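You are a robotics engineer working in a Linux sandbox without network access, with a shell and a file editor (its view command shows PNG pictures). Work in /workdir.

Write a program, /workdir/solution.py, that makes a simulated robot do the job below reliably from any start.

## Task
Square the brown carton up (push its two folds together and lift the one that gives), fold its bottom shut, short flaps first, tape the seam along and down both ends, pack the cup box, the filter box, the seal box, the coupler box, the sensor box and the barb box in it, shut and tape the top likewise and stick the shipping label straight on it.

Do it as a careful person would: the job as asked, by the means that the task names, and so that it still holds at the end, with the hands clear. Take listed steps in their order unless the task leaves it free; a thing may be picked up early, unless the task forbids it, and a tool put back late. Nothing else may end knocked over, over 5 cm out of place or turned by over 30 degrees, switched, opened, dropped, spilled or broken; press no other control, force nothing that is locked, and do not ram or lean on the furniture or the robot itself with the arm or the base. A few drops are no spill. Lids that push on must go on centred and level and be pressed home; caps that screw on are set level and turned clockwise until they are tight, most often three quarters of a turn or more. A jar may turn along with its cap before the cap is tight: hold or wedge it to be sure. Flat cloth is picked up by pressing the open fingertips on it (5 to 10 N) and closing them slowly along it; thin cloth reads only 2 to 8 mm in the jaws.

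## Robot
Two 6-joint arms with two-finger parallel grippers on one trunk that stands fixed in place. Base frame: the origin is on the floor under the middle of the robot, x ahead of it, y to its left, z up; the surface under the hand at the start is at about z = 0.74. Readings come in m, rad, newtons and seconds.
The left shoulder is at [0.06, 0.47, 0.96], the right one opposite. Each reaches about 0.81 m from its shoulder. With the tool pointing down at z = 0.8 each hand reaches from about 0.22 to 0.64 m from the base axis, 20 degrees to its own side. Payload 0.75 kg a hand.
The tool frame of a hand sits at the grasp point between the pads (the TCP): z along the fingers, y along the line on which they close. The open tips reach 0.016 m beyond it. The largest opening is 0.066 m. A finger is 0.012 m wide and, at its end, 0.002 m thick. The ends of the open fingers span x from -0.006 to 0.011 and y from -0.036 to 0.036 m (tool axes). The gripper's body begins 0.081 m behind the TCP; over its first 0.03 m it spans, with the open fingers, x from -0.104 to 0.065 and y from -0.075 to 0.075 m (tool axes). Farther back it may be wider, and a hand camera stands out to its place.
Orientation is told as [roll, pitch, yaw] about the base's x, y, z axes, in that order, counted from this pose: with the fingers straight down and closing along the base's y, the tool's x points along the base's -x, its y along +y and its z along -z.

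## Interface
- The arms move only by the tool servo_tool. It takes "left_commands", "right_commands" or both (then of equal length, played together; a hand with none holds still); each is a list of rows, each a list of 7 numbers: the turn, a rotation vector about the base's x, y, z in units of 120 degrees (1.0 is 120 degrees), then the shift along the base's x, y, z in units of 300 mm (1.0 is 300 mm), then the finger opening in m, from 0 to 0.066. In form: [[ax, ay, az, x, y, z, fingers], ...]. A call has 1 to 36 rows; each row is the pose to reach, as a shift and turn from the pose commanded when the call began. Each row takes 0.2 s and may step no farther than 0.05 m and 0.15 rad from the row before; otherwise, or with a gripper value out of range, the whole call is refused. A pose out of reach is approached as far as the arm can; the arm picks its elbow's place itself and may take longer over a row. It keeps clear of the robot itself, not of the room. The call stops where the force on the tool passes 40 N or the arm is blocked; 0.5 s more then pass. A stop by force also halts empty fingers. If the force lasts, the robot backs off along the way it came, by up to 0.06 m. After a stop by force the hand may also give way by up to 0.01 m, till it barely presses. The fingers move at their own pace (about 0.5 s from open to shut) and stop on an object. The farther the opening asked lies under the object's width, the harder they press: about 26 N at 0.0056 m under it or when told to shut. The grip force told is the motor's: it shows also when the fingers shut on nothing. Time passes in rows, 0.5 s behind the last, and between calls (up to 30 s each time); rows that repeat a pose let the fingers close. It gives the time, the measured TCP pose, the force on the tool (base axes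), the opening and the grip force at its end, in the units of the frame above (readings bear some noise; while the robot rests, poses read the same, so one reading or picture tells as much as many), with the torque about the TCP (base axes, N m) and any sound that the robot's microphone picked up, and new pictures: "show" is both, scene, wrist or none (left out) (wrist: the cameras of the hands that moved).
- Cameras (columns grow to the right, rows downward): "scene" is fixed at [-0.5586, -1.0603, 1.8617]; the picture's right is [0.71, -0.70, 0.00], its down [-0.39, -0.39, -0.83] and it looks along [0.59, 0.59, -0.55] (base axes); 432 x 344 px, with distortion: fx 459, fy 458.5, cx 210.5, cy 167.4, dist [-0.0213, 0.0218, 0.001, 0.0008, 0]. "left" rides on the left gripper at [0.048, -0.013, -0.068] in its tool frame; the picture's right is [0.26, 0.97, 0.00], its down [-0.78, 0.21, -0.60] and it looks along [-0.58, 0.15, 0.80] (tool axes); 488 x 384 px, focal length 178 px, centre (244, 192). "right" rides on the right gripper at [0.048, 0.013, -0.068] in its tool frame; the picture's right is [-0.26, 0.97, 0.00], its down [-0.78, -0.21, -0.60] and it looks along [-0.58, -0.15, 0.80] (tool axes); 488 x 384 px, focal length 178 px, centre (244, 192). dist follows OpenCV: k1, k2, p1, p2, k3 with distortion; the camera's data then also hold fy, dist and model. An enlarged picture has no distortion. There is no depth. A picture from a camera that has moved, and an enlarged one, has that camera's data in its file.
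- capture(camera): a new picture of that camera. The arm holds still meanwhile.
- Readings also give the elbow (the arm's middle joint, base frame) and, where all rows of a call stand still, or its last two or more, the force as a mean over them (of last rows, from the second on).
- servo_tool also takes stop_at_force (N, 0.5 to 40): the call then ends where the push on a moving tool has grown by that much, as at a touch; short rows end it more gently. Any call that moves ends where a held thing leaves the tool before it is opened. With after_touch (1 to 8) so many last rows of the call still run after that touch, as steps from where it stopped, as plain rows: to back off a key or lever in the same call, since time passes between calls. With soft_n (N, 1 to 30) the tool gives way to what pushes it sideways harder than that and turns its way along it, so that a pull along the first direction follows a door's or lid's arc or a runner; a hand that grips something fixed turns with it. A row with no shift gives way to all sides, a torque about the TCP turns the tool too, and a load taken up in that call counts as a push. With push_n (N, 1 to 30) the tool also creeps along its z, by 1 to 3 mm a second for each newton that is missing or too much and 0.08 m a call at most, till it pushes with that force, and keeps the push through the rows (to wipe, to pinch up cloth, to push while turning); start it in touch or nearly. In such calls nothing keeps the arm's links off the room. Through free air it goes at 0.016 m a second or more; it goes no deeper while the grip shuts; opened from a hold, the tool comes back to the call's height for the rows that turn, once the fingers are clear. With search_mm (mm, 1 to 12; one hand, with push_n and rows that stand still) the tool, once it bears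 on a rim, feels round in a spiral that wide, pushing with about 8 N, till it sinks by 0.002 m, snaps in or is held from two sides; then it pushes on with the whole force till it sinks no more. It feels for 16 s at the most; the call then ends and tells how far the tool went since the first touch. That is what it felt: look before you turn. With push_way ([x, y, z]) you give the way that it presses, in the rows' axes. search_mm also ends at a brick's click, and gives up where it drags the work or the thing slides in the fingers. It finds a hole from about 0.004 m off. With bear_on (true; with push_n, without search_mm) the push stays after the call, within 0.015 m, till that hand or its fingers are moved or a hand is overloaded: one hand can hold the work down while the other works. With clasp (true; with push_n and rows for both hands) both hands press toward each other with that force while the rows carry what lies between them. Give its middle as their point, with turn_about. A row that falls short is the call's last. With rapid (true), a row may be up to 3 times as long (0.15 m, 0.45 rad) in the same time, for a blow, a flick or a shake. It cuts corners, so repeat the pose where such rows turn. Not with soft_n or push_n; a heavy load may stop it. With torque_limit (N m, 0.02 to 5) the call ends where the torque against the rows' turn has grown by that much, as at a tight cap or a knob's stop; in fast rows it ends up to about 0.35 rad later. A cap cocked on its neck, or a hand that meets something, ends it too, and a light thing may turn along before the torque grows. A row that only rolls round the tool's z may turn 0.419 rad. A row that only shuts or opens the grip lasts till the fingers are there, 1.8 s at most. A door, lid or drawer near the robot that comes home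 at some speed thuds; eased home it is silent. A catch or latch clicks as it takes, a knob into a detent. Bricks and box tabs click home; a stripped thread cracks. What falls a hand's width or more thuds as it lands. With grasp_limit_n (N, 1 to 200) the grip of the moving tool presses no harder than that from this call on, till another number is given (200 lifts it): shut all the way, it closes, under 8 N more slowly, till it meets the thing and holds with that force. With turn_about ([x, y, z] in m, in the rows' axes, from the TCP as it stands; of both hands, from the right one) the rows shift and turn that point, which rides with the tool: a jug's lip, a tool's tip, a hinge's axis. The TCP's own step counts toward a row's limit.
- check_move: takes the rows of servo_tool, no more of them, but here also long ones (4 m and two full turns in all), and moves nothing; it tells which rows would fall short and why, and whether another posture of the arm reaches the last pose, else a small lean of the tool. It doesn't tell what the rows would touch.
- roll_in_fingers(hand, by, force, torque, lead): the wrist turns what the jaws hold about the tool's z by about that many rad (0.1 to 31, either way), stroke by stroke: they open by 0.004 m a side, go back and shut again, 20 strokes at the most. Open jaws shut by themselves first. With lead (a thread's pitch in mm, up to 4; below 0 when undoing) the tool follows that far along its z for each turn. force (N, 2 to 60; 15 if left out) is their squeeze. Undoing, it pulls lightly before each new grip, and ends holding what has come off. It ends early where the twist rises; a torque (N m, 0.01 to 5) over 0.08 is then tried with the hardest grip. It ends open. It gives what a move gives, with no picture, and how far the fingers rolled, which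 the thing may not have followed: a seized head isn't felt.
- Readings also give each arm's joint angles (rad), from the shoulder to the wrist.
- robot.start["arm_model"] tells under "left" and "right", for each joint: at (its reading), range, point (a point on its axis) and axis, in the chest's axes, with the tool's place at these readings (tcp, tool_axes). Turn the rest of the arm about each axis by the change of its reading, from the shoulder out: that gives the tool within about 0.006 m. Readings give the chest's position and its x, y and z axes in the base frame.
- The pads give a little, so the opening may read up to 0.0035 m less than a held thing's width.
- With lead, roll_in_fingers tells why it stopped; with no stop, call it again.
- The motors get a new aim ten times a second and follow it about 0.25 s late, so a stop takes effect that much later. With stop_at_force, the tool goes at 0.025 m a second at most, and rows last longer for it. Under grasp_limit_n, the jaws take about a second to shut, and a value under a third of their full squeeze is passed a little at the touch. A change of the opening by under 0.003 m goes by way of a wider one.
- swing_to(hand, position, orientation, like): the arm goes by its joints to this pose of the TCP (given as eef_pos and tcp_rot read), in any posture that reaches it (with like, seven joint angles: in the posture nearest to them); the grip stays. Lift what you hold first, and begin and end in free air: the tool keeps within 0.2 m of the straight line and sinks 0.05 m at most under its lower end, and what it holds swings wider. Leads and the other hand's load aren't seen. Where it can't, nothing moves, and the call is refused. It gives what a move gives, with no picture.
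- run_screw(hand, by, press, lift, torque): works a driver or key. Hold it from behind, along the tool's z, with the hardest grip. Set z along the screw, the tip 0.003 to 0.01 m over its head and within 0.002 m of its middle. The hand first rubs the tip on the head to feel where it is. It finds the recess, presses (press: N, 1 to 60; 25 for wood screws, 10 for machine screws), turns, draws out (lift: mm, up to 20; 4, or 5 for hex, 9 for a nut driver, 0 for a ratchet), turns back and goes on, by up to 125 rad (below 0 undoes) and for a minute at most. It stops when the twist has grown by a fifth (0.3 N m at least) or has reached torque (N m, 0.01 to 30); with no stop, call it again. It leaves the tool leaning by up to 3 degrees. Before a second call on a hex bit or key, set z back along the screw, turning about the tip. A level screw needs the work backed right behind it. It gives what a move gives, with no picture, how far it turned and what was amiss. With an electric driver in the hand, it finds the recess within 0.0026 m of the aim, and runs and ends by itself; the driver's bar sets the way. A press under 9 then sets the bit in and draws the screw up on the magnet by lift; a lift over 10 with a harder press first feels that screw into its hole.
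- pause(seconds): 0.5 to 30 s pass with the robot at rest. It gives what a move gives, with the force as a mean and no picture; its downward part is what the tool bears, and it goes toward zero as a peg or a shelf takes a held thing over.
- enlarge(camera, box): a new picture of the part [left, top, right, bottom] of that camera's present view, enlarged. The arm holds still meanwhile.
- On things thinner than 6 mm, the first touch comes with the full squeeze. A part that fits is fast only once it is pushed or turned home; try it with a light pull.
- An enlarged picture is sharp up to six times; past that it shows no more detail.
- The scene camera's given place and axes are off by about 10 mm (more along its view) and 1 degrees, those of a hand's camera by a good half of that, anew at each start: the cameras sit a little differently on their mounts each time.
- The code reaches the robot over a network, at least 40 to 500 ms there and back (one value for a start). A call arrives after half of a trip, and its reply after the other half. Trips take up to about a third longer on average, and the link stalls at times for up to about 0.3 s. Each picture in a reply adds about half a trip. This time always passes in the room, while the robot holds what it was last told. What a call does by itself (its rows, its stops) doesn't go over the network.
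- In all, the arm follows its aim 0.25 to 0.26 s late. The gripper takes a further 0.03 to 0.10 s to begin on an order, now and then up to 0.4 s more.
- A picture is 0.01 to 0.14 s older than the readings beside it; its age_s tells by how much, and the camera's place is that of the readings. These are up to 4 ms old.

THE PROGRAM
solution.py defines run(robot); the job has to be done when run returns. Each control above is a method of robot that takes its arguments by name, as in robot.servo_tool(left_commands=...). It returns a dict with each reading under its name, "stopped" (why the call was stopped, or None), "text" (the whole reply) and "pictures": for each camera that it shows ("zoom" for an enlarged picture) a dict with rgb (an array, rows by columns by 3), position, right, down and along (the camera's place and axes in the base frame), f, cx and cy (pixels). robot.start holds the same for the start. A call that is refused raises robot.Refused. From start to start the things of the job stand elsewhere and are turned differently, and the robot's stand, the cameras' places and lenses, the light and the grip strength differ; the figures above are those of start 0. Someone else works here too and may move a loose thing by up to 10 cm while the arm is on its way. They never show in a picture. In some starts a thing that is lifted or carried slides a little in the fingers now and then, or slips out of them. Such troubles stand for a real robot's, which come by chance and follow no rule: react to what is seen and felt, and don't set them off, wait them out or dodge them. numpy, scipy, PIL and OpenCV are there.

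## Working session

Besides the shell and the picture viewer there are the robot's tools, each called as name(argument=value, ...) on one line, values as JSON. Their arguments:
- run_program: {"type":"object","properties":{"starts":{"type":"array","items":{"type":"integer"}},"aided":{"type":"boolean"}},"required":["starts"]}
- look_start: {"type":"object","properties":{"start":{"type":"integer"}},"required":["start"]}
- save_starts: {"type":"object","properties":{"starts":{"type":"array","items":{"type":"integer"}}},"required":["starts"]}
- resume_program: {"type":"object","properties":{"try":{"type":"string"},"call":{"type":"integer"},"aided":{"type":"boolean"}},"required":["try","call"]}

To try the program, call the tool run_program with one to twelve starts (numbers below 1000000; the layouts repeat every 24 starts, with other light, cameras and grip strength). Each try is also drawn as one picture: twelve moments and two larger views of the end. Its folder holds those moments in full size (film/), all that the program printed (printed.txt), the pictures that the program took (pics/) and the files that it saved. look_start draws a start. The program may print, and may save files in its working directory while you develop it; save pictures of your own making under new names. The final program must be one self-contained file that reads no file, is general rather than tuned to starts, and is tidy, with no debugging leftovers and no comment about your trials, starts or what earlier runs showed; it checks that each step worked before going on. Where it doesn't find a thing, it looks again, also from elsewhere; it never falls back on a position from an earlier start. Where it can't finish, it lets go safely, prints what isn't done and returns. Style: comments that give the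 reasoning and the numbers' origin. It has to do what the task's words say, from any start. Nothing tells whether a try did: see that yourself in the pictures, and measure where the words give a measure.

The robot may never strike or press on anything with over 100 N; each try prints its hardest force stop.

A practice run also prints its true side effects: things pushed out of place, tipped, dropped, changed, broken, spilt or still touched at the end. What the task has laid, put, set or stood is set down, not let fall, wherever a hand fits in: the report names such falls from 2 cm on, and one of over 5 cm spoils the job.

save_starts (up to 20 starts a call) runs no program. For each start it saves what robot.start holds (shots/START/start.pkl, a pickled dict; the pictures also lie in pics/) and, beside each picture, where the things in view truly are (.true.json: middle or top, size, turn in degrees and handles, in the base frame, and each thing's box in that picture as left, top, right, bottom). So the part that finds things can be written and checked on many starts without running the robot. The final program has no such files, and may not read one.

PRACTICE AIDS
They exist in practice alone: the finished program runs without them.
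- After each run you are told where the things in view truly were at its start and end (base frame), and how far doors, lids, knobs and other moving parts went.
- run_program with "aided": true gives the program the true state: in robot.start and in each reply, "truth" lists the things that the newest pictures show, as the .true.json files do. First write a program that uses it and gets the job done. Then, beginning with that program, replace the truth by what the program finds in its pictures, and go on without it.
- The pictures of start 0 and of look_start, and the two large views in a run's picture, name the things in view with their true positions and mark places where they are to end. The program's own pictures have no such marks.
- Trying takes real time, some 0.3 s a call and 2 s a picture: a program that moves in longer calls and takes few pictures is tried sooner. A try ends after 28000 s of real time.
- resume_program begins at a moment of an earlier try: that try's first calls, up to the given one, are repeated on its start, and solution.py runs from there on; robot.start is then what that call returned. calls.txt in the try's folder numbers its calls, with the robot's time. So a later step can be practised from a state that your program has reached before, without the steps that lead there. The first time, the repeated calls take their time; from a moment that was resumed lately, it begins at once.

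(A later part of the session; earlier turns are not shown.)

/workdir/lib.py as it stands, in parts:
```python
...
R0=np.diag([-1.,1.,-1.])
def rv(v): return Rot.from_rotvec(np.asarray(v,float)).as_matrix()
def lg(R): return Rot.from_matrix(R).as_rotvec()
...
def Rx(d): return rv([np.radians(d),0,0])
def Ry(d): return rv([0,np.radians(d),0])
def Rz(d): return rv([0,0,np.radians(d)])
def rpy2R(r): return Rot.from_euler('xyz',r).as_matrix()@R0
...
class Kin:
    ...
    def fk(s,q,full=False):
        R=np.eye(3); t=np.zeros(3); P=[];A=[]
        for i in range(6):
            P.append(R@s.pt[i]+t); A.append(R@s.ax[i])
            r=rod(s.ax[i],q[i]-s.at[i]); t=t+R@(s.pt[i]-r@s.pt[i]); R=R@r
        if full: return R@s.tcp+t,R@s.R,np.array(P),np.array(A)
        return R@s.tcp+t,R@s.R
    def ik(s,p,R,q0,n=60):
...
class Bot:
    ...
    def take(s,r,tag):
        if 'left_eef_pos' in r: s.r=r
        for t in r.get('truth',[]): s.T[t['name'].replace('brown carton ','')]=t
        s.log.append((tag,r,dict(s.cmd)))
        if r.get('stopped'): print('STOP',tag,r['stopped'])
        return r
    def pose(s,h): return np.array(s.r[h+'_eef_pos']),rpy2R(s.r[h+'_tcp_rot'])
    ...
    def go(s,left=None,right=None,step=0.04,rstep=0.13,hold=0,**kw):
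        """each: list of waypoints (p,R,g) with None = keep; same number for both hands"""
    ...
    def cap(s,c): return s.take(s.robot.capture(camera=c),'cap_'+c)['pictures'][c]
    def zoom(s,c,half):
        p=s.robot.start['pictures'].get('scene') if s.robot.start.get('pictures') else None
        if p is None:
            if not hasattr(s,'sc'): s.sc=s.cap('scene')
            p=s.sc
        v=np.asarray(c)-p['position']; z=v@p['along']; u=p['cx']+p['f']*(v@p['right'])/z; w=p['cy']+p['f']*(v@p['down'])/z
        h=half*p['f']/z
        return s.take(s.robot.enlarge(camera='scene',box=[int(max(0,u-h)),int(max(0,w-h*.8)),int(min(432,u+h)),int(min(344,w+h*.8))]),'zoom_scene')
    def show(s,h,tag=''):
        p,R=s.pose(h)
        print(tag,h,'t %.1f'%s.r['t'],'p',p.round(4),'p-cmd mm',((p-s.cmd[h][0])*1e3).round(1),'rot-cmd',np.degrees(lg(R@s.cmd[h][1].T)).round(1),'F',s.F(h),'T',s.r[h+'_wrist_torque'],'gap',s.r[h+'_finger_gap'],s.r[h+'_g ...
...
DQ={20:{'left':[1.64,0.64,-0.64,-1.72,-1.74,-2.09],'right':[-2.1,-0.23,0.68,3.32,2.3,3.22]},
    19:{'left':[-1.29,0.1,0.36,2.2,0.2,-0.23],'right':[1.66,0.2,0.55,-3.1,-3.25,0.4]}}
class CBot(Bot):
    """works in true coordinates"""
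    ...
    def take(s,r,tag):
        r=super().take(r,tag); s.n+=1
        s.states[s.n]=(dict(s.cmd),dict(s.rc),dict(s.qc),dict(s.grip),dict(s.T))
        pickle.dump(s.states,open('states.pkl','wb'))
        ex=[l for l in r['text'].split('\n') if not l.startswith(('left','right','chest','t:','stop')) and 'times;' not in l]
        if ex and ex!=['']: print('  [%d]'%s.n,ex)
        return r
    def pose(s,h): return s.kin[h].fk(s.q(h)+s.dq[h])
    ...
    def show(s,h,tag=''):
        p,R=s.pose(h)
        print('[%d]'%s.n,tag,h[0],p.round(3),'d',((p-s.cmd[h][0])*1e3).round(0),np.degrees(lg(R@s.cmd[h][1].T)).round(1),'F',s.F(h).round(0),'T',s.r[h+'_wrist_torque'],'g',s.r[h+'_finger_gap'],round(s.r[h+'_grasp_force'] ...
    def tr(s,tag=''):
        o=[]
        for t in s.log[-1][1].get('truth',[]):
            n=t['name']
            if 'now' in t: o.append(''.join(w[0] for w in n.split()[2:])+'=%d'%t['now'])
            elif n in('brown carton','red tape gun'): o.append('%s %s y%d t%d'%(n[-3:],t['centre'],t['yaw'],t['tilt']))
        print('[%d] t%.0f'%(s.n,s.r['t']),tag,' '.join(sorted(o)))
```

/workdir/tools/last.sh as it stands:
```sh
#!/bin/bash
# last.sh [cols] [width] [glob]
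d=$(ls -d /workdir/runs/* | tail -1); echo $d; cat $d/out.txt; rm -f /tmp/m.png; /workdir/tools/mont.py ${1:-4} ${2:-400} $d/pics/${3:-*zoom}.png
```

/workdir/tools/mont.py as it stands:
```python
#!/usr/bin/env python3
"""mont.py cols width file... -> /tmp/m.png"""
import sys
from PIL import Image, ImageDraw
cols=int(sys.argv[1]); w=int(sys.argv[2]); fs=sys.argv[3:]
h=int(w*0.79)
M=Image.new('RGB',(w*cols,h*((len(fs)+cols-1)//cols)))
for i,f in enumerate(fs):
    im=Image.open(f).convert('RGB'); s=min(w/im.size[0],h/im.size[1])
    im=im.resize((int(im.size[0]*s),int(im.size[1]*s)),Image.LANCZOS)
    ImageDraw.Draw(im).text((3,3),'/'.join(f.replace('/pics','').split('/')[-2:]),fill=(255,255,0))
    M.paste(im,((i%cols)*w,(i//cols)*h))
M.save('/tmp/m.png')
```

View /tmp/m.png

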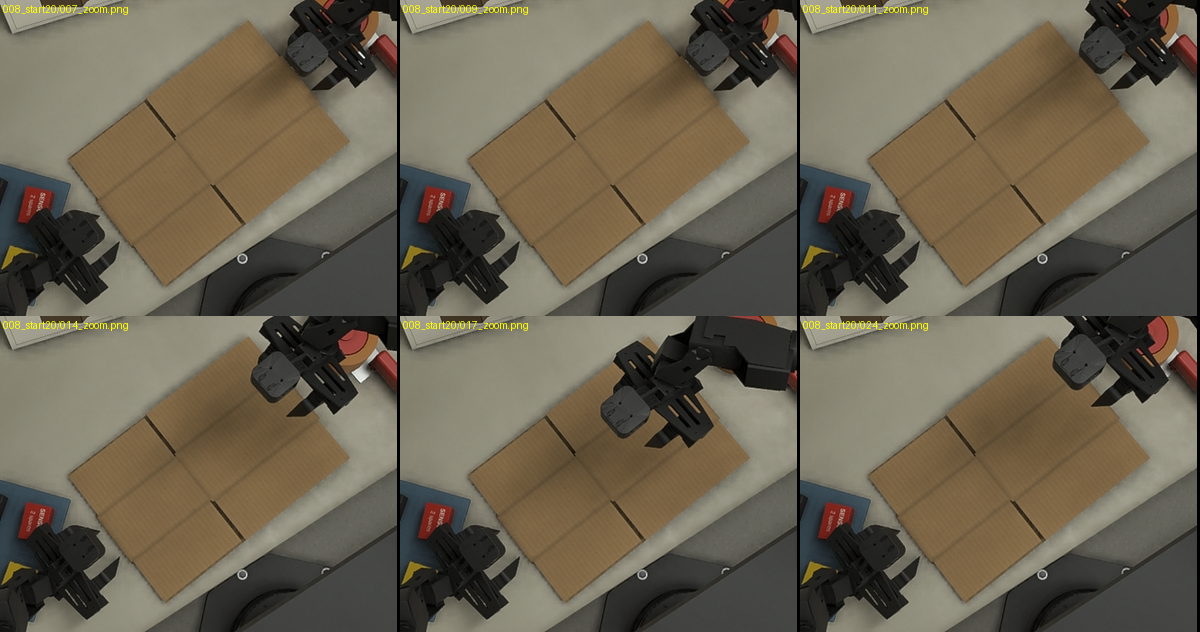

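```bash
cd /workdir && cat > tools/fric.py <<'E'
import sys; sys.path.insert(0,'/workdir')
from lib import *
from scipy.optimize import least_squares
for run in sys.argv[1:]:
  L=pickle.load(open(run+'/log.pkl','rb')); am=L[0][1]['arm_model']
  for h in H:
    K=Kin(am[h],np.array([0,0,.96])); S=[(r,c[h]) for t,r,c in L if t in('servo','start')]
    D=[]
    for (r0,c0),(r,c) in zip(S,S[1:]):
        q=np.array(r[h+'_joint angles'])[J]
        qm,_=K.ik(np.array(r[h+'_eef_pos']),rpy2R(r[h+'_tcp_rot']),q)
        qc,_=K.ik(*c,q); qp,_=K.ik(c[0]+0.15*(c0[0]-c[0]),rv(0.15*lg(c0[1]@c[1].T))@c[1],q)
        p,R,P,A=K.fk(q,True); Jm=np.r_[np.cross(A,p-P).T,A.T]
        tau=Jm.T@np.r_[r[h+'_contact_force'],r[h+'_wrist_torque']]
        g=np.zeros(6)
        for k,m,x in ((1,0.8,(P[1]+P[2])/2),(2,0.7,P[3]),(5,0.8,p-0.12*R[:,2])):
            for j in range(k+1): g[j]+=A[j]@np.cross(x-P[j],[0,0,-9.81*m])
        D.append((qc-qm,qc-qp,np.linalg.inv(Jm),g,tau,qm-q))
    E,dq,Ji,G,T,Z=[np.array(a) for a in zip(*D)]
    ok=np.abs(dq)>0.012
    def res(x): return ((E+Ji@x[:6]-x[6:12]*np.sign(dq)+x[12:18]*G)*ok).ravel()
    s=least_squares(lambda x:np.r_[res(x),1e-3*x],np.zeros(18)); x=s.x
    print(run,h,'off',(x[:6]*1e3).round(1),'fric mrad',(x[6:12]*1e3).round(1),'grav',(x[12:]*1e3).round(1),'rms',(res(x).reshape(-1,6).std(0)*1e3).round(1))
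    e=E+Ji@x[:6]+x[12:18]*G
    print('   Kp',[np.polyfit(e[:,j],-T[:,j],1).round(2).tolist() for j in range(6)],'qm-q',(Z.std(0)*1e3).round(1))
E
python3 tools/fric.py runs/006_start20 runs/006_start19
```

```text
runs/006_start20 left off [-2.4  1.   4.6 -8.4 -1.9 -1.5] fric mrad [ 6.   6.2  7.  10.3 -1.2  3.2] grav [   0.     3.     0.2  -55.   -22.8 8165.4] rms [5.3 3.9 5.8 6.2 9.3 8.4]
   Kp [[6.78, -0.04], [6.63, -0.09], [72.12, -0.2], [-3.71, -0.0], [6.99, -0.19], [2.6, 0.01]] qm-q [0.8 0.7 0.9 0.9 1.1 1. ]
runs/006_start20 right off [ 0.7 -0.3 12.1 21.   5.6  4.2] fric mrad [6.2 7.3 6.5 2.7 2.9 6.7] grav [  0.    2.1   3.4  11.2  -7.4 957.5] rms [ 4.6  8.  11.4  6.2 14.6  8.5]
   Kp [[11.93, 0.01], [-5.82, -0.08], [44.42, -0.1], [-6.96, 0.04], [3.14, -0.1], [2.67, -0.01]] qm-q [1.  0.6 0.9 1.3 1.1 1.5]
runs/006_start19 left off [ 1.3  0.   5.6 -7.5 -8.6 -2.6] fric mrad [ 6.8  7.3  7.7 11.3 -0.4  0.9] grav [   -0.      2.7     2.1   -62.8   -20.4 -1341.5] rms [ 7.3  5.1  6.2  7.5  8.9 10.2]
   Kp [[1.07, 0.02], [6.33, -0.19], [69.55, -0.21], [-0.87, -0.01], [-2.18, -0.2], [0.29, 0.0]] qm-q [0.9 0.6 0.8 0.9 0.9 1.2]
runs/006_start19 right off [ 1.7  0.5 15.3 26.9 -0.9  3. ] fric mrad [7.3 7.  7.1 4.3 4.4 6.5] grav [   0.     2.6    4.4    3.5  -17.6 1991.4] rms [ 4.1 10.1 13.3  6.5 16.   8.7]
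   Kp [[8.92, -0.02], [-8.65, -0.1], [40.98, -0.15], [-0.25, 0.04], [1.2, -0.1], [2.02, -0.0]] qm-q [0.9 0.7 1.  0.8 0.9 1.2]
```

```bash
cd /workdir && cat > solution.py <<'E'
import sys
sys.path.insert(0,"/workdir")
from lib import *
def tip(p,R): return p-0.016*R[:,2]
def run(robot):
    b=CBot(robot,DQ[20],('008_start20',6))
    print([k for k in robot.start if not k.startswith(('left','right'))],list(robot.start['pictures']))
    b.sc=b.cap('scene'); robot.start['pictures']={}
    c=b.T['brown carton']; Y=Rz(c['yaw']+90); o=np.array([*c['centre'][:2],0.74])
    P=lambda x,y,z:o+Y@[x,y,z]
    RL=b.cmd['left'][1]; RR=b.cmd['right'][1]
    def arc(a,sq=0.016): 
        R=Y@Rx(a*0.35)@Y.T@RR
        a=np.radians(a); return tip(P(0,-0.11-0.158*np.cos(a)+sq,0.001+0.15*np.sin(a)),R),R
    b.go(left=(tip(P(0,0.104,0.000),RL),),right=arc(0),step=0.005)
    for A in ([3,6,10],[15,20,25,30],[35,40,45,50,55,60],[65,70,75,80,85,90]):
        for h in H: b.show(h)
        b.go(right=[arc(a) for a in A],step=0.006)
        b.zoom(P(0,-0.05,0.05),0.3); b.tr(str(A[-1]))
    for h in H: b.show(h)
    b.go(right=(arc(90)[0]+Y@[0,-0.08,0.05],),step=0.01)
    for i in range(2):
        b.tr(); b.take(robot.pause(seconds=2),'pause')
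    b.zoom(P(0,-0.05,0.05),0.3); b.tr()
E
```

```text
(no output)
```

resume_program(try="008_start20", call=6, aided=true)

```text
start 20: the program ran to its end; ended at 36 s after 14 calls; force stops 0; side effects: carton left is still touched; picture: runs/009_start20/film.png
truly, at the start (base frame, m): brown carton middle [0.409, 0.059, 0.742], turned -74.0 degrees; cup box middle [0.599, 0.407, 0.765], turned 135.0 degrees; brown carton inside top [0.369, 0.047, 0.823], turned -74.0 degrees; filter box middle [0.535, 0.478, 0.765], turned 128.0 degrees; seal box middle [0.539, 0.354, 0.765], turned 130.0 degrees; coupler box middle [0.475, 0.425, 0.765], turned 137.0 degrees; sensor box middle [0.479, 0.3, 0.765], turned 136.0 degrees; barb box middle [0.416, 0.372, 0.765], turned 129.0 degrees; shipping label middle [0.409, -0.455, 0.815], turned -89.0 degrees; brown carton front bottom flap middle [0.324, 0.034, 0.742], turned to 0.0 degrees (shut 90.0, open 0.0); brown carton left bottom flap middle [0.319, 0.064, 0.748], turned to 0.0 degrees (shut 90.0, open 0.0); brown carton back bottom flap middle [0.369, -0.119, 0.751], turned to 0.0 degrees (shut 90.0, open 0.0); brown carton left wall middle [0.401, 0.088, 0.748], turned to 2.0 degrees (shut 90.0, open 0.0); brown carton back wall middle [0.454, -0.094, 0.751], turned to 178.0 degrees (shut 90.0, open 0.0); parts board middle [0.513, 0.395, 0.744], turned 132.0 degrees; brown carton left top flap middle [0.482, 0.112, 0.748], turned to 0.0 degrees (shut 90.0, open 0.0)
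truly, at the end (base frame, m): brown carton middle [0.403, 0.105, 0.742], turned -84.0 degrees; cup box middle [0.599, 0.407, 0.765], turned 135.0 degrees; brown carton inside top [0.361, 0.101, 0.823], turned -84.0 degrees; filter box middle [0.535, 0.478, 0.765], turned 128.0 degrees; seal box middle [0.539, 0.354, 0.765], turned 130.0 degrees; coupler box middle [0.475, 0.425, 0.765], turned 137.0 degrees; sensor box middle [0.479, 0.3, 0.765], turned 136.0 degrees; barb box middle [0.416, 0.372, 0.765], turned 129.0 degrees; shipping label middle [0.409, -0.455, 0.815], turned -89.0 degrees; brown carton left wall middle [0.4, 0.135, 0.748], turned to 2.0 degrees (shut 90.0, open 0.0); brown carton left top flap middle [0.484, 0.144, 0.748], turned to 0.0 degrees (shut 90.0, open 0.0); brown carton left bottom flap middle [0.315, 0.127, 0.748], turned to 0.0 degrees (shut 90.0, open 0.0); brown carton front top flap middle [0.491, 0.114, 0.742], turned to 0.1 degrees (shut 90.0, open 0.0); brown carton front bottom flap middle [0.314, 0.096, 0.742], turned to 0.0 degrees (shut 90.0, open 0.0); brown carton back wall middle [0.419, -0.054, 0.751], turned to 178.0 degrees (shut 90.0, open 0.0); parts board middle [0.513, 0.395, 0.744], turned 132.0 degrees
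truly, parts that move: brown carton front bottom flap turns from 90 (shut) to 0 (open) degrees: 0 at the start, 0 to 0 on the way, 0 at the end; brown carton left bottom flap turns from 90 (shut) to 0 (open) degrees: 0 at the start, 0 to 0 on the way, 0 at the end; brown carton back bottom flap turns from 90 (shut) to 0 (open) degrees: 0 at the start, 0 to 0 on the way, 0 at the end; brown carton left wall turns from 90 (shut) to 0 (open) degrees: 2 at the start, 2 to 2 on the way, 2 at the end; brown carton back wall turns from 90 (shut) to 0 (open) degrees: 178 at the start, 178 to 178 on the way, 178 at the end; brown carton left top flap turns from 90 (shut) to 0 (open) degrees: 0 at the start, 0 to 0 on the way, 0 at the end; brown carton back top flap turns from 90 (shut) to 0 (open) degrees: 0 at the start, 0 to 0 on the way, 0 at the end; brown carton front top flap turns from 90 (shut) to 0 (open) degrees: 0.1 at the start, 0.1 to 0.1 on the way, 0.1 at the end
```

```bash
cd /workdir && tools/last.sh 3 400
```

```text
/workdir/runs/009_start20
['stopped', 'text', 't', 'chest position', 'chest axes', '2.59 times; it has an f, cx and cy of its own', 'truth', 'pictures', 'arm_model'] ['zoom']
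  [7] ['taken']
[8]  l [0.397 0.228 0.757] d [ 1. 11.  6.] [-0.8  1.   1.1] F [-7. 10. 13.] T [0.16, -0.23, 0.16] g 0.0489 0
[8]  r [ 0.427 -0.168  0.76 ] d [ -2. -12.   4.] [-0.4  2.3  0.2] F [-3. -4.  1.] T [-0.04, -0.01, 0.04] g 0.0499 0
[10] t16 10 bbf=0 btf=0 bw=178 gun [0.437, -0.283, 0.769] y6 t0 lbf=0 ltf=0 lw=2 ton [0.403, 0.107, 0.742] y-84 t0
[10]  l [0.396 0.222 0.756] d [-0.  6.  5.] [-0.9  0.9  0.6] F [-2.  4.  6.] T [0.01, 0.04, 0.01] g 0.0502 0
[10]  r [ 0.424 -0.158  0.777] d [-5. -4. -4.] [-0.5  2.7  0.3] F [ 4.  2. -2.] T [-0.02, -0.06, -0.06] g 0.0499 0
[12] t19 30 bbf=0 btf=0 bw=178 ftf=0 lbf=0 ltf=0 lw=2 ton [0.403, 0.107, 0.742] y-84 t0
[12]  l [0.396 0.222 0.757] d [0. 5. 5.] [-0.9  0.8  0.5] F [-1.  2.  6.] T [-0.05, 0.1, 0.01] g 0.0502 0
[12]  r [ 0.418 -0.141  0.821] d [-9. -4. -8.] [-1.2  3.2  1.4] F [ 1.  1. -2.] T [-0.01, -0.06, 0.0] g 0.0499 0
[14] t24 60 bbf=0 bw=178 fbf=0 ftf=0 lbf=0 ltf=0 lw=2 ton [0.403, 0.106, 0.742] y-84 t0
[14]  l [0.397 0.221 0.757] d [1. 5. 6.] [-0.9  0.7  0.5] F [-2.  1.  7.] T [-0.03, 0.13, -0.01] g 0.0502 0
[14]  r [ 0.417 -0.088  0.875] d [-5. -6. -7.] [-1.2  2.9  1.1] F [-1. -0. -1.] T [-0.04, 0.0, 0.06] g 0.0499 0
[16] t28 90 btf=0 bw=178 fbf=0 ftf=0 lbf=0 ltf=0 lw=2 ton [0.403, 0.106, 0.742] y-84 t0
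[16]  l [0.396 0.221 0.756] d [0. 4. 5.] [-0.9  0.8  0.4] F [-2.  3.  6.] T [0.0, 0.12, -0.01] g 0.0502 0
[16]  r [ 0.412 -0.011  0.9  ] d [-3. -6.  0.] [-0.8  1.9  1.1] F [-4. -4.  1.] T [-0.04, 0.02, 0.03] g 0.0499 0
[17] t30  bw=178 fbf=0 ftf=0 lbf=0 ltf=0 lw=2 ton [0.403, 0.106, 0.742] y-84 t0
[18] t33  bw=178 fbf=0 ftf=0 lbf=0 ltf=0 lw=2 ton [0.403, 0.106, 0.742] y-84 t0
[20] t36  bw=178 fbf=0 ftf=0 lbf=0 ltf=0 lw=2 ton [0.403, 0.105, 0.742] y-84 t0
```

View /tmp/m.png

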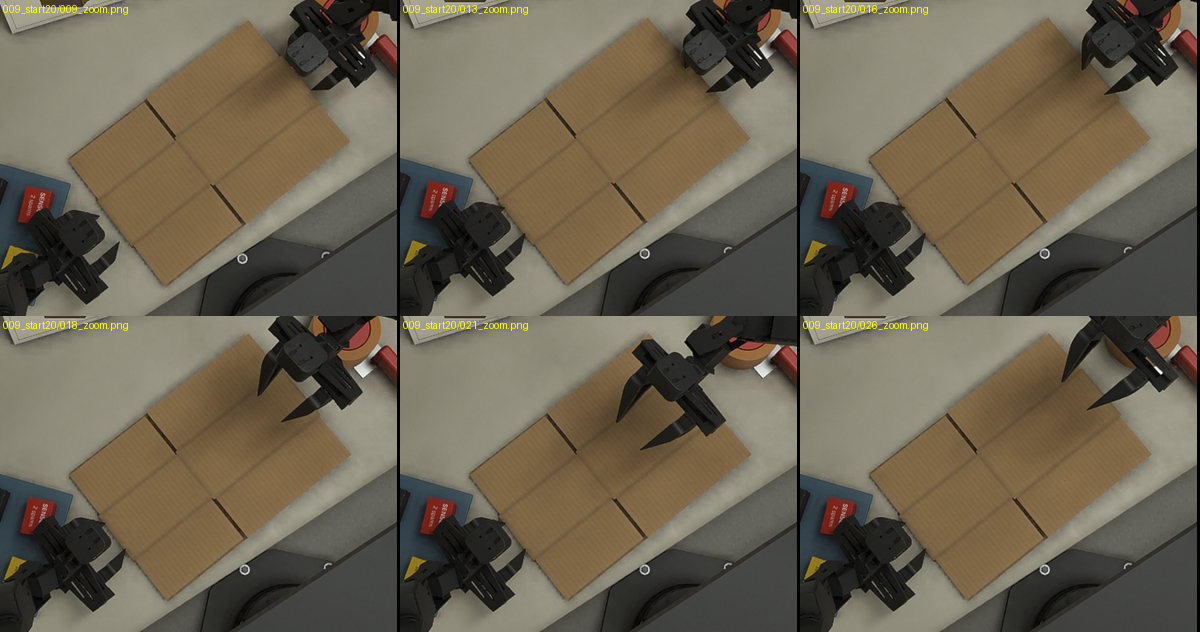

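```bash
cd /workdir && python3 - <<'E'
s=open('lib.py').read()
a=s.index("        p=s.robot.start['pictures'].get('scene')"); b=s.index("        v=np.asarray(c)-p['position']")
s=s[:a]+"""        import os
        if not hasattr(s,'sc'): s.sc=pickle.load(open('/workdir/shots/%s/start.pkl'%os.getcwd().split('start')[-1],'rb'))['pictures']['scene']
        p=s.sc
"""+s[b:]
open('lib.py','w').write(s)
E
cat > solution.py <<'E'
import sys
sys.path.insert(0,"/workdir")
from lib import *
def tip(p,R): return p-0.016*R[:,2]
def run(robot):
    b=CBot(robot,DQ[20],('008_start20',6))
    c=b.T['brown carton']; Y=Rz(c['yaw']+90); o=np.array([*c['centre'][:2],0.74])
    P=lambda x,y,z:o+Y@[x,y,z]
    RL=b.cmd['left'][1]; RR=b.cmd['right'][1]
    def arc(a,sq=0.026): 
        R=Y@Rx(a*0.35)@Y.T@RR
        a=np.radians(a); return tip(P(0,-0.11-0.158*np.cos(a)+sq*(1-a/2),-0.006+0.15*np.sin(a)),R),R
    b.go(left=(tip(P(0,0.104,0.000),RL),),right=[arc(0,0.008),arc(0)],step=0.005,show='wrist')
    for A in ([3],[6],[10],[15,20,25,30],[35,40,45,50,55,60],[65,70,75,80,85,90]):
        for h in H: b.show(h)
        b.go(right=[arc(a) for a in A],step=0.004,show='wrist')
        b.tr(str(A[-1]))
    for h in H: b.show(h)
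    b.go(right=(arc(90)[0]+Y@[0,-0.08,0.05],),step=0.01,show='wrist')
    for i in range(2):
        b.tr(); b.take(robot.pause(seconds=2),'pause')
    b.zoom(P(0,-0.05,0.05),0.3); b.tr()
E
```

```text
(no output)
```

resume_program(try="008_start20", call=6, aided=true)

```text
start 20: the program ran to its end; ended at 41 s after 11 calls; force stops 0; side effects: none; picture: runs/010_start20/film.png
truly, at the start (base frame, m): brown carton middle [0.409, 0.059, 0.742], turned -74.0 degrees; cup box middle [0.599, 0.407, 0.765], turned 135.0 degrees; brown carton inside top [0.369, 0.047, 0.823], turned -74.0 degrees; filter box middle [0.535, 0.478, 0.765], turned 128.0 degrees; seal box middle [0.539, 0.354, 0.765], turned 130.0 degrees; coupler box middle [0.475, 0.425, 0.765], turned 137.0 degrees; sensor box middle [0.479, 0.3, 0.765], turned 136.0 degrees; barb box middle [0.416, 0.372, 0.765], turned 129.0 degrees; shipping label middle [0.409, -0.455, 0.815], turned -89.0 degrees; brown carton front bottom flap middle [0.324, 0.034, 0.742], turned to 0.0 degrees (shut 90.0, open 0.0); brown carton left bottom flap middle [0.319, 0.064, 0.748], turned to 0.0 degrees (shut 90.0, open 0.0); brown carton back bottom flap middle [0.369, -0.119, 0.751], turned to 0.0 degrees (shut 90.0, open 0.0); brown carton left wall middle [0.401, 0.088, 0.748], turned to 2.0 degrees (shut 90.0, open 0.0); brown carton back wall middle [0.454, -0.094, 0.751], turned to 178.0 degrees (shut 90.0, open 0.0); parts board middle [0.513, 0.395, 0.744], turned 132.0 degrees; brown carton left top flap middle [0.482, 0.112, 0.748], turned to 0.0 degrees (shut 90.0, open 0.0)
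truly, at the end (base frame, m): brown carton middle [0.405, 0.107, 0.742], turned -84.0 degrees; cup box middle [0.599, 0.407, 0.765], turned 135.0 degrees; brown carton inside top [0.363, 0.102, 0.823], turned -84.0 degrees; filter box middle [0.535, 0.478, 0.765], turned 128.0 degrees; seal box middle [0.539, 0.354, 0.765], turned 130.0 degrees; coupler box middle [0.475, 0.425, 0.765], turned 137.0 degrees; sensor box middle [0.479, 0.3, 0.765], turned 136.0 degrees; barb box middle [0.416, 0.372, 0.765], turned 129.0 degrees; shipping label middle [0.409, -0.455, 0.815], turned -89.0 degrees; brown carton left wall middle [0.4, 0.147, 0.783], turned to 27.7 degrees (shut 90.0, open 0.0); brown carton left top flap middle [0.485, 0.156, 0.783], turned to 0.0 degrees (shut 90.0, open 0.0); brown carton left bottom flap middle [0.316, 0.137, 0.783], turned to 0.0 degrees (shut 90.0, open 0.0); brown carton back wall middle [0.421, -0.034, 0.82], turned to 152.3 degrees (shut 90.0, open 0.0); brown carton front top flap middle [0.493, 0.117, 0.742], turned to 0.1 degrees (shut 90.0, open 0.0); brown carton front bottom flap middle [0.316, 0.097, 0.742], turned to 0.1 degrees (shut 90.0, open 0.0); brown carton back bottom flap middle [0.332, -0.044, 0.82], turned to 0.0 degrees (shut 90.0, open 0.0)
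truly, parts that move: brown carton front bottom flap turns from 90 (shut) to 0 (open) degrees: 0 at the start, 0 to 0.1 on the way, 0.1 at the end; brown carton left bottom flap turns from 90 (shut) to 0 (open) degrees: 0 at the start, 0 to 0 on the way, 0 at the end; brown carton back bottom flap turns from 90 (shut) to 0 (open) degrees: 0 at the start, 0 to 0 on the way, 0 at the end; brown carton left wall turns from 90 (shut) to 0 (open) degrees: 2 at the start, 2 to 91.1 on the way, 27.7 at the end; brown carton back wall turns from 90 (shut) to 0 (open) degrees: 178 at the start, 88.9 to 178 on the way, 152.3 at the end; brown carton left top flap turns from 90 (shut) to 0 (open) degrees: 0 at the start, 0 to 0 on the way, 0 at the end; brown carton right wall turns from 90 (shut) to 0 (open) degrees: 2 at the start, 2 to 91.1 on the way, 91.1 at the end; brown carton right bottom flap turns from 90 (shut) to 0 (open) degrees: -0 at the start, -0 to -0 on the way, -0 at the end
```

```bash
cd /workdir && tools/last.sh 4 360 '*right'
```

```text
/workdir/runs/010_start20
[7]  l [0.398 0.228 0.756] d [ 2. 11.  5.] [-0.7  0.9  1. ] F [-5.  9. 10.] T [0.05, -0.05, -0.04] g 0.0492 0
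[7]  r [ 0.431 -0.168  0.757] d [  4. -23.   8.] [-0.5  2.5 -1. ] F [-10. -15.  14.] T [-0.18, -0.29, -0.15] g 0.0481 0
[8] t16 3 bw=178 gun [0.437, -0.283, 0.769] y6 t0 lbf=0 ltf=0 lw=2 rbf=0 rw=2 ton [0.403, 0.112, 0.742] y-84 t0
[8]  l [0.397 0.228 0.756] d [ 1. 11.  5.] [-0.6  0.9  0.9] F [-8. 14. 13.] T [0.11, -0.06, 0.05] g 0.0493 0
[8]  r [ 0.434 -0.168  0.758] d [  6. -22.   2.] [-1.   1.8 -0.3] F [  1. -10.   1.] T [-0.16, -0.01, 0.3] g 0.0499 0
[9] t17 6 bw=178 gun [0.437, -0.283, 0.769] y6 t0 lbf=0 ltf=0 lw=2 rbf=0 rw=2 ton [0.403, 0.112, 0.742] y-84 t0
[9]  l [0.398 0.227 0.757] d [ 2. 11.  5.] [-0.7  0.7  0.9] F [-7. 12. 14.] T [0.11, -0.02, 0.03] g 0.0493 0
[9]  r [ 0.431 -0.168  0.758] d [  4. -21.  -6.] [-1.5  2.5 -0.1] F [ 3. -6. -1.] T [-0.17, -0.04, 0.23] g 0.0499 0
[10] t18 10 bw=178 gun [0.437, -0.283, 0.769] y6 t0 ltf=0 lw=2 rbf=0 rtf=0 rw=2 ton [0.403, 0.112, 0.743] y-84 t1
[10]  l [0.398 0.228 0.757] d [ 2. 11.  5.] [-0.6  0.7  0.7] F [-7. 12. 13.] T [0.1, -0.07, 0.01] g 0.0493 0
[10]  r [ 0.43  -0.168  0.764] d [  3. -21. -10.] [-1.8  2.8 -0.3] F [ 4. -6. -3.] T [-0.16, -0.14, 0.03] g 0.0499 0
[11] t22 30 bw=178 gun [0.437, -0.283, 0.769] y6 t0 lbf=0 ltf=0 lw=2 rtf=0 rw=2 ton [0.403, 0.113, 0.757] y-84 t8
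[11]  l [0.398 0.228 0.757] d [ 2. 11.  5.] [-0.6  0.7  0.7] F [-8. 13. 14.] T [0.04, -0.09, -0.03] g 0.0493 0
[11]  r [ 0.437 -0.164  0.812] d [ 10. -30. -11.] [-2.4  2.2 -0.9] F [  4. -12.  -2.] T [-0.2, -0.1, 0.3] g 0.0499 0
[12] t28 60 bw=125 lbf=0 ltf=0 lw=54 rbf=0 rtf=0 rw=54 ton [0.405, 0.109, 0.742] y-83 t0
[12]  l [0.398 0.227 0.757] d [ 2. 11.  5.] [-0.7  0.6  0.7] F [-6. 10. 12.] T [0.09, -0.19, 0.17] g 0.0492 0
[12]  r [ 0.437 -0.108  0.881] d [ 14. -23.   5.] [-0.3  1.9 -1.4] F [ -2. -12.  10.] T [-0.04, 0.29, 0.32] g 0.0506 2
[13] t33 90 bw=88 lbf=0 ltf=0 lw=91 rbf=0 rtf=0 rw=91 ton [0.404, 0.106, 0.742] y-84 t0
[13]  l [0.398 0.227 0.757] d [ 2. 10.  5.] [-0.8  0.6  0.6] F [-7. 10. 12.] T [0.17, -0.23, 0.16] g 0.0492 0
[13]  r [ 0.42  -0.021  0.899] d [ 4. -6.  6.] [-0.   1.4  0.2] F [ 0. -2.  2.] T [0.01, 0.05, -0.05] g 0.0498 0
[14] t36  bbf=0 bw=152 fbf=0 ftf=0 lbf=0 ltf=0 lw=27 ton [0.405, 0.107, 0.742] y-84 t0
[15] t38  bbf=0 bw=152 fbf=0 ftf=0 lbf=0 ltf=0 lw=27 ton [0.405, 0.107, 0.742] y-84 t0
[17] t41  bbf=0 bw=152 fbf=0 ftf=0 lbf=0 ltf=0 lw=27 ton [0.405, 0.107, 0.742] y-84 t0
```

View /tmp/m.png

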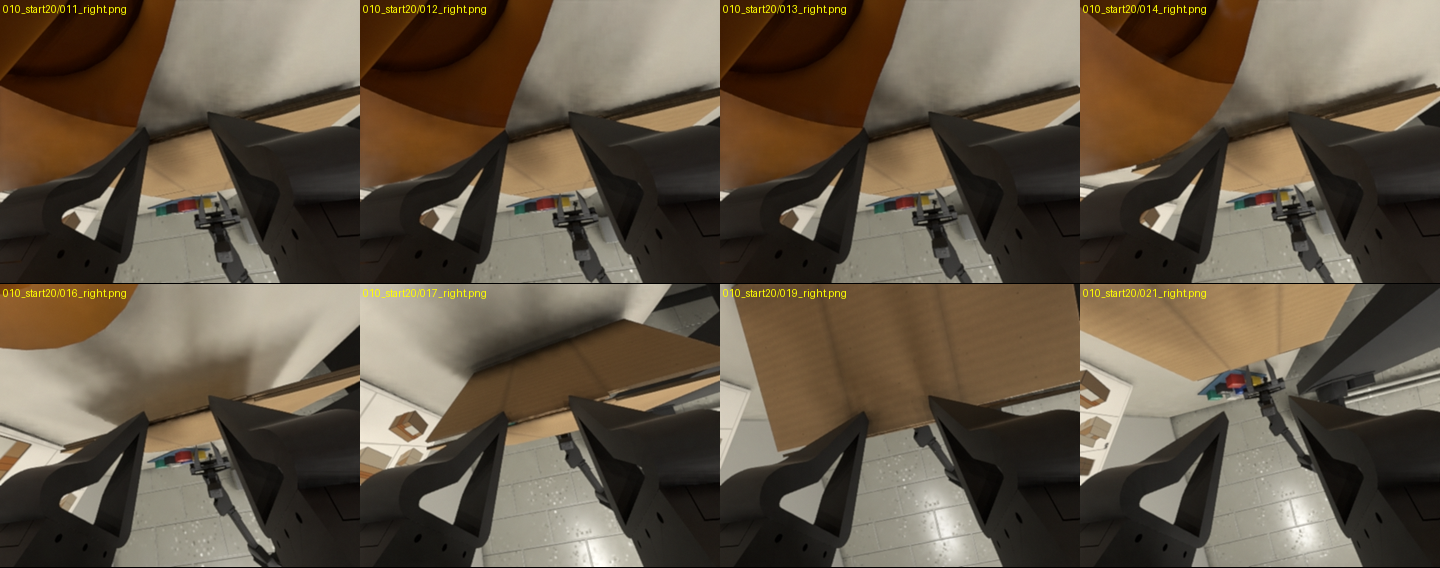

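```bash
cd /workdir && cat runs/010_start20/calls.txt | head -12 | tr '\n' ';'; cat > solution.py <<'E'
import sys
sys.path.insert(0,"/workdir")
from lib import *
def tip(p,R): return p-0.016*R[:,2]
def run(robot):
    b=CBot(robot,DQ[20],('010_start20',13))
    c=b.T['brown carton']; Y=Rz(c['yaw']+90); o=np.array([*c['centre'][:2],0.74])
    P=lambda x,y,z:o+Y@[x,y,z]
    RL=b.cmd['left'][1]; R=b.cmd['right'][1]
    def arc(a,r=0.14): 
        a=np.radians(a); return tip(P(0,-0.11-r*np.cos(a),r*np.sin(a)),R),R
    b.tr()
    for i in range(2): b.take(robot.pause(seconds=30),'pause')
    for a in (80,70,60,50,40,30):
        b.go(right=arc(a),step=0.006); b.tr(a)
    b.go(right=[arc(a) for a in (40,50,60,70,80,90)],step=0.008); b.tr()
    # press on top with the right hand's own slope: left leaves, comes from above
    b.go(left=(b.cmd['left'][0]+[0,0.05,0.03],),step=0.008); b.tr('left off')
    b.zoom(P(0,-0.0,0.05),0.3); b.tr()
E
```

```text
1 4.6 s servo_tool;2 6.6 s servo_tool;3 9.8 s servo_tool;4 11.4 s servo_tool;5 12.8 s servo_tool;6 12.9 s enlarge;7 14.9 s servo_tool;8 16.0 s servo_tool;9 17.0 s servo_tool;10 18.2 s servo_tool;11 22.0 s servo_tool;12 27.6 s servo_tool;
```

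resume_program(try="010_start20", call=13, aided=true)

```text
start 20: the program ran to its end; ended at 111 s after 11 calls; force stops 0; side effects: carton right is still touched; picture: runs/011_start20/film.png
truly, at the start (base frame, m): brown carton middle [0.409, 0.059, 0.742], turned -74.0 degrees; cup box middle [0.599, 0.407, 0.765], turned 135.0 degrees; brown carton inside top [0.369, 0.047, 0.823], turned -74.0 degrees; filter box middle [0.535, 0.478, 0.765], turned 128.0 degrees; seal box middle [0.539, 0.354, 0.765], turned 130.0 degrees; coupler box middle [0.475, 0.425, 0.765], turned 137.0 degrees; sensor box middle [0.479, 0.3, 0.765], turned 136.0 degrees; barb box middle [0.416, 0.372, 0.765], turned 129.0 degrees; shipping label middle [0.409, -0.455, 0.815], turned -89.0 degrees; brown carton front bottom flap middle [0.324, 0.034, 0.742], turned to 0.0 degrees (shut 90.0, open 0.0); brown carton left bottom flap middle [0.319, 0.064, 0.748], turned to 0.0 degrees (shut 90.0, open 0.0); brown carton back bottom flap middle [0.369, -0.119, 0.751], turned to 0.0 degrees (shut 90.0, open 0.0); brown carton left wall middle [0.401, 0.088, 0.748], turned to 2.0 degrees (shut 90.0, open 0.0); brown carton back wall middle [0.454, -0.094, 0.751], turned to 178.0 degrees (shut 90.0, open 0.0); parts board middle [0.513, 0.395, 0.744], turned 132.0 degrees; brown carton left top flap middle [0.482, 0.112, 0.748], turned to 0.0 degrees (shut 90.0, open 0.0)
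truly, at the end (base frame, m): brown carton middle [0.392, 0.124, 0.775], turned -87.0 degrees; cup box middle [0.599, 0.407, 0.765], turned 135.0 degrees; brown carton inside top [0.349, 0.146, 0.853], turned -87.0 degrees; filter box middle [0.535, 0.478, 0.765], turned 128.0 degrees; seal box middle [0.539, 0.354, 0.765], turned 130.0 degrees; coupler box middle [0.475, 0.425, 0.765], turned 137.0 degrees; sensor box middle [0.479, 0.3, 0.765], turned 136.0 degrees; barb box middle [0.416, 0.372, 0.765], turned 129.0 degrees; shipping label middle [0.409, -0.455, 0.815], turned -89.0 degrees; brown carton right wall middle [0.399, -0.003, 0.886], turned to 57.5 degrees (shut 90.0, open 0.0); brown carton right top flap middle [0.484, 0.002, 0.886], turned to -0.0 degrees (shut 90.0, open 0.0); brown carton left wall middle [0.388, 0.21, 0.821], turned to 57.5 degrees (shut 90.0, open 0.0); brown carton right bottom flap middle [0.314, -0.007, 0.886], turned to -0.0 degrees (shut 90.0, open 0.0); brown carton left top flap middle [0.473, 0.215, 0.821], turned to 0.2 degrees (shut 90.0, open 0.0); brown carton back wall middle [0.395, 0.084, 0.933], turned to 122.5 degrees (shut 90.0, open 0.0); brown carton left bottom flap middle [0.303, 0.206, 0.821], turned to 0.0 degrees (shut 90.0, open 0.0)
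truly, parts that move: brown carton front bottom flap turns from 90 (shut) to 0 (open) degrees: 0 at the start, 0 to 0 on the way, 0 at the end; brown carton left bottom flap turns from 90 (shut) to 0 (open) degrees: 0 at the start, 0 to 0 on the way, 0 at the end; brown carton back bottom flap turns from 90 (shut) to 0 (open) degrees: 0 at the start, 0 to 0 on the way, 0 at the end; brown carton left wall turns from 90 (shut) to 0 (open) degrees: 2 at the start, 2 to 92 on the way, 57.5 at the end; brown carton back wall turns from 90 (shut) to 0 (open) degrees: 178 at the start, 88 to 178 on the way, 122.5 at the end; brown carton left top flap turns from 90 (shut) to 0 (open) degrees: 0 at the start, 0 to 0.2 on the way, 0.2 at the end; brown carton right wall turns from 90 (shut) to 0 (open) degrees: 2 at the start, 2 to 92 on the way, 57.5 at the end; brown carton right bottom flap turns from 90 (shut) to 0 (open) degrees: -0 at the start, -0 to -0 on the way, -0 at the end
```

```bash
cd /workdir && tools/last.sh 4 360
```

```text
/workdir/runs/011_start20
[13] t33  bw=88 lbf=0 ltf=0 lw=91 rbf=0 rtf=0 rw=91 ton [0.404, 0.106, 0.742] y-84 t0
[16] t96 80 bw=98 lbf=0 ltf=0 lw=82 rbf=0 rtf=0 rw=82 ton [0.404, 0.106, 0.742] y-84 t0
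[17] t97 70 bw=108 lbf=0 ltf=0 lw=71 rbf=0 rtf=0 rw=71 ton [0.404, 0.106, 0.742] y-84 t0
[18] t99 60 bw=118 lbf=0 ltf=0 lw=61 rbf=0 rtf=0 rw=61 ton [0.404, 0.107, 0.742] y-84 t0
[19] t100 50 bw=126 lbf=0 ltf=0 lw=53 rbf=0 rtf=0 rw=53 ton [0.404, 0.107, 0.742] y-84 t0
[20] t102 40 bw=134 lbf=0 ltf=0 lw=45 rbf=0 rtf=0 rw=45 ton [0.404, 0.107, 0.742] y-84 t0
[21] t104 30 bw=140 lbf=0 ltf=0 lw=40 rbf=0 rtf=0 rw=40 ton [0.404, 0.107, 0.742] y-84 t0
[22] t109  bw=121 lbf=0 ltf=0 lw=58 rbf=0 rtf=0 rw=58 ton [0.404, 0.111, 0.781] y-83 t21
[23] t111 left off bw=122 lbf=0 ltf=0 lw=57 rbf=0 rtf=0 rw=57 ton [0.392, 0.124, 0.775] y-87 t17
[24] t111  bw=122 lbf=0 ltf=0 lw=57 rbf=0 rtf=0 rw=57 ton [0.392, 0.124, 0.775] y-87 t17
```

```bash
cd /workdir
cat > solution.py <<'E'
import sys
sys.path.insert(0,"/workdir")
from lib import *
def run(robot):
    b=CBot(robot,DQ[20])
    b.go(right=([0.33,-0.3,0.95],R0),show='wrist')
    for beta in (0,40):
        g=b.T['red tape gun']; G=Rz(g['yaw']); hp=np.array(g['handles'][0])+G@[0.045 if beta==0 else 0.04,0,-0.003]
        R=G@Ry(-beta)@R0
        b.go(right=[(hp-0.06*R[:,2],R,0.06),(hp,)],step=0.015,hold=1); b.show('right')
        b.go(right=(hp+(hp-b.pose('right')[0]),),hold=1,show='wrist'); b.show('right')
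        b.go(right=(None,None,0),hold=2,show='wrist'); b.show('right'); b.tr()
        b.go(right=(hp+[0,0,0.1],),step=0.01,show='wrist'); b.show('right'); b.tr()
        b.take(robot.pause(seconds=10),'p'); b.show('right');
        b.go(right=(hp+[0,0,0.07],),step=0.01,show='wrist'); b.show('right'); b.tr()
        b.go(right=[(hp,),(hp,None,0.06),(hp,),(hp,),(hp-0.06*R[:,2],)],step=0.01); b.tr()
E
```

```text
(no output)
```

run_program(starts=[20], aided=true)

```text
start 20: the program ran to its end; ended at 52 s after 15 calls; force stops 0; side effects: none; picture: runs/012_start20/film.png
truly, at the start (base frame, m): brown carton middle [0.409, 0.059, 0.742], turned -74.0 degrees; cup box middle [0.599, 0.407, 0.765], turned 135.0 degrees; brown carton inside top [0.369, 0.047, 0.823], turned -74.0 degrees; filter box middle [0.535, 0.478, 0.765], turned 128.0 degrees; seal box middle [0.539, 0.354, 0.765], turned 130.0 degrees; coupler box middle [0.475, 0.425, 0.765], turned 137.0 degrees; sensor box middle [0.479, 0.3, 0.765], turned 136.0 degrees; barb box middle [0.416, 0.372, 0.765], turned 129.0 degrees; shipping label middle [0.409, -0.455, 0.815], turned -89.0 degrees; brown carton front bottom flap middle [0.324, 0.034, 0.742], turned to 0.0 degrees (shut 90.0, open 0.0); brown carton left bottom flap middle [0.319, 0.064, 0.748], turned to 0.0 degrees (shut 90.0, open 0.0); brown carton back bottom flap middle [0.369, -0.119, 0.751], turned to 0.0 degrees (shut 90.0, open 0.0); brown carton left wall middle [0.401, 0.088, 0.748], turned to 2.0 degrees (shut 90.0, open 0.0); brown carton back wall middle [0.454, -0.094, 0.751], turned to 178.0 degrees (shut 90.0, open 0.0); parts board middle [0.513, 0.395, 0.744], turned 132.0 degrees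; brown carton left top flap middle [0.482, 0.112, 0.748], turned to 0.0 degrees (shut 90.0, open 0.0)
truly, at the end (base frame, m): brown carton middle [0.409, 0.059, 0.746], turned -74.0 degrees; cup box middle [0.599, 0.407, 0.765], turned 135.0 degrees; brown carton inside top [0.37, 0.045, 0.827], turned -74.0 degrees; filter box middle [0.535, 0.478, 0.765], turned 128.0 degrees; seal box middle [0.539, 0.354, 0.765], turned 130.0 degrees; coupler box middle [0.475, 0.425, 0.765], turned 137.0 degrees; sensor box middle [0.479, 0.3, 0.765], turned 136.0 degrees; barb box middle [0.416, 0.372, 0.765], turned 129.0 degrees; shipping label middle [0.409, -0.455, 0.815], turned -89.0 degrees; red tape gun middle [0.434, -0.261, 0.77], turned 6.0 degrees; brown carton right bottom flap middle [0.381, -0.147, 0.742], turned to 0.0 degrees (shut 90.0, open 0.0); label feeder middle [0.435, -0.455, 0.777], turned -89.0 degrees; brown carton back bottom flap middle [0.369, -0.119, 0.749], turned to 0.0 degrees (shut 90.0, open 0.0); brown carton back wall middle [0.454, -0.095, 0.749], turned to 178.0 degrees (shut 90.0, open 0.0); brown carton back top flap middle [0.539, -0.07, 0.749], turned to 0.0 degrees (shut 90.0, open 0.0); brown carton front bottom flap middle [0.324, 0.034, 0.746], turned to -0.0 degrees (shut 90.0, open 0.0)
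truly, parts that move: brown carton front bottom flap turns from 90 (shut) to 0 (open) degrees: 0 at the start, 0 to 0 on the way, -0 at the end; brown carton left bottom flap turns from 90 (shut) to 0 (open) degrees: 0 at the start, 0 to 0 on the way, 0 at the end; brown carton back bottom flap turns from 90 (shut) to 0 (open) degrees: 0 at the start, 0 to 0 on the way, 0 at the end; brown carton left wall turns from 90 (shut) to 0 (open) degrees: 2 at the start, 2 to 2 on the way, 2 at the end; brown carton back wall turns from 90 (shut) to 0 (open) degrees: 178 at the start, 178 to 178 on the way, 178 at the end; brown carton left top flap turns from 90 (shut) to 0 (open) degrees: 0 at the start, 0 to 0 on the way, 0 at the end; brown carton back top flap turns from 90 (shut) to 0 (open) degrees: 0 at the start, 0 to 0 on the way, 0 at the end; brown carton right bottom flap turns from 90 (shut) to 0 (open) degrees: -0 at the start, -0 to -0 on the way, 0 at the end
```

```bash
cd /workdir && tools/last.sh 5 330 '*right'
```

```text
/workdir/runs/012_start20
[2]  r [ 0.39  -0.299  0.776] d [-2.  2. 10.] [ 1.2 -0.   0.2] F [0. 0. 2.] T [-0.09, 0.02, -0.03] g 0.0601 0
[3]  r [ 0.39  -0.302  0.765] d [-5.  0.  9.] [1.  0.3 0. ] F [-1.  0.  1.] T [-0.06, 0.06, -0.03] g 0.0601 0
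[4]  r [ 0.391 -0.302  0.765] d [-4.  0.  9.] [1.3 0.2 0.3] F [-1. -0.  5.] T [-0.02, 0.11, -0.09] g 0.0219 28
[4] t8  bbf=0 btf=0 bw=178 fbf=0 gun [0.438, -0.275, 0.769] y9 t0 rbf=0 ton [0.409, 0.059, 0.742] y-74 t0
[5]  r [ 0.383 -0.305  0.859] d [-10.  -4.  -7.] [0.4 2.6 0.5] F [ 1.  0. -7.] T [-0.12, 0.19, 0.02] g 0.0218 28
[5] t11  bbf=0 btf=0 bw=178 gun [0.43, -0.277, 0.838] y11 t30 rbf=0 ton [0.409, 0.059, 0.742] y-74 t0
[6]  r [ 0.385 -0.304  0.862] d [-8. -3. -4.] [0.6 2.2 0.5] F [ 2.  0. -6.] T [-0.13, 0.22, 0.03] g 0.0216 28
[7]  r [ 0.391 -0.302  0.845] d [-1. -1.  9.] [1.4 0.1 0.1] F [-0. -1.  1.] T [-0.18, -0.21, 0.05] g 0.0222 28
[7] t23  bbf=0 btf=0 bw=178 gun [0.439, -0.274, 0.829] y11 t25 rbf=0 ton [0.409, 0.059, 0.742] y-74 t0
[8] t27  bbf=0 btf=0 bw=178 gun [0.442, -0.266, 0.77] y7 t1 rbf=0 ton [0.409, 0.059, 0.746] y-74 t2
[9]  r [ 0.384 -0.291  0.772] d [-7. -2.  6.] [0.6 0.5 1.5] F [-2. -0.  3.] T [-0.01, 0.04, 0.02] g 0.06 0
[10]  r [ 0.392 -0.289  0.767] d [-6. -2.  7.] [0.7 0.4 1.5] F [-3. -0.  3.] T [0.0, 0.04, -0.02] g 0.06 0
[11]  r [ 0.392 -0.29   0.766] d [-5. -3.  6.] [0.7 0.3 0.9] F [-2. -1.  2.] T [-0.02, 0.02, -0.02] g 0.0218 28
[11] t33  bbf=0 btf=0 bw=178 fbf=0 gun [0.442, -0.265, 0.77] y7 t1 rbf=0 ton [0.409, 0.059, 0.746] y-74 t2
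[12]  r [ 0.381 -0.298  0.859] d [-9. -9. -7.] [-0.5  2.3  0.4] F [ 1.  0. -6.] T [-0.09, 0.27, -0.01] g 0.0216 28
[12] t36  bbf=0 btf=0 bw=178 gun [0.431, -0.272, 0.861] y7 t2 rbf=0 rw=2 ton [0.409, 0.059, 0.742] y-74 t0
[13]  r [ 0.383 -0.296  0.863] d [-8. -7. -3.] [-0.1  1.8  0.6] F [ 2.  0. -5.] T [-0.07, 0.23, -0.04] g 0.0216 28
[14]  r [ 0.388 -0.291  0.843] d [-3. -2.  7.] [0.8 0.8 0.8] F [ 0. -0. -2.] T [-0.18, 0.25, 0.01] g 0.0216 27
[14] t47  bbf=0 btf=0 bw=178 gun [0.437, -0.265, 0.845] y8 t1 rbf=0 rw=2 ton [0.409, 0.059, 0.742] y-74 t0
[15] t52  bbf=0 btf=0 bw=178 gun [0.434, -0.261, 0.77] y6 t1 rbf=0 rw=2 ton [0.409, 0.059, 0.746] y-74 t2
```

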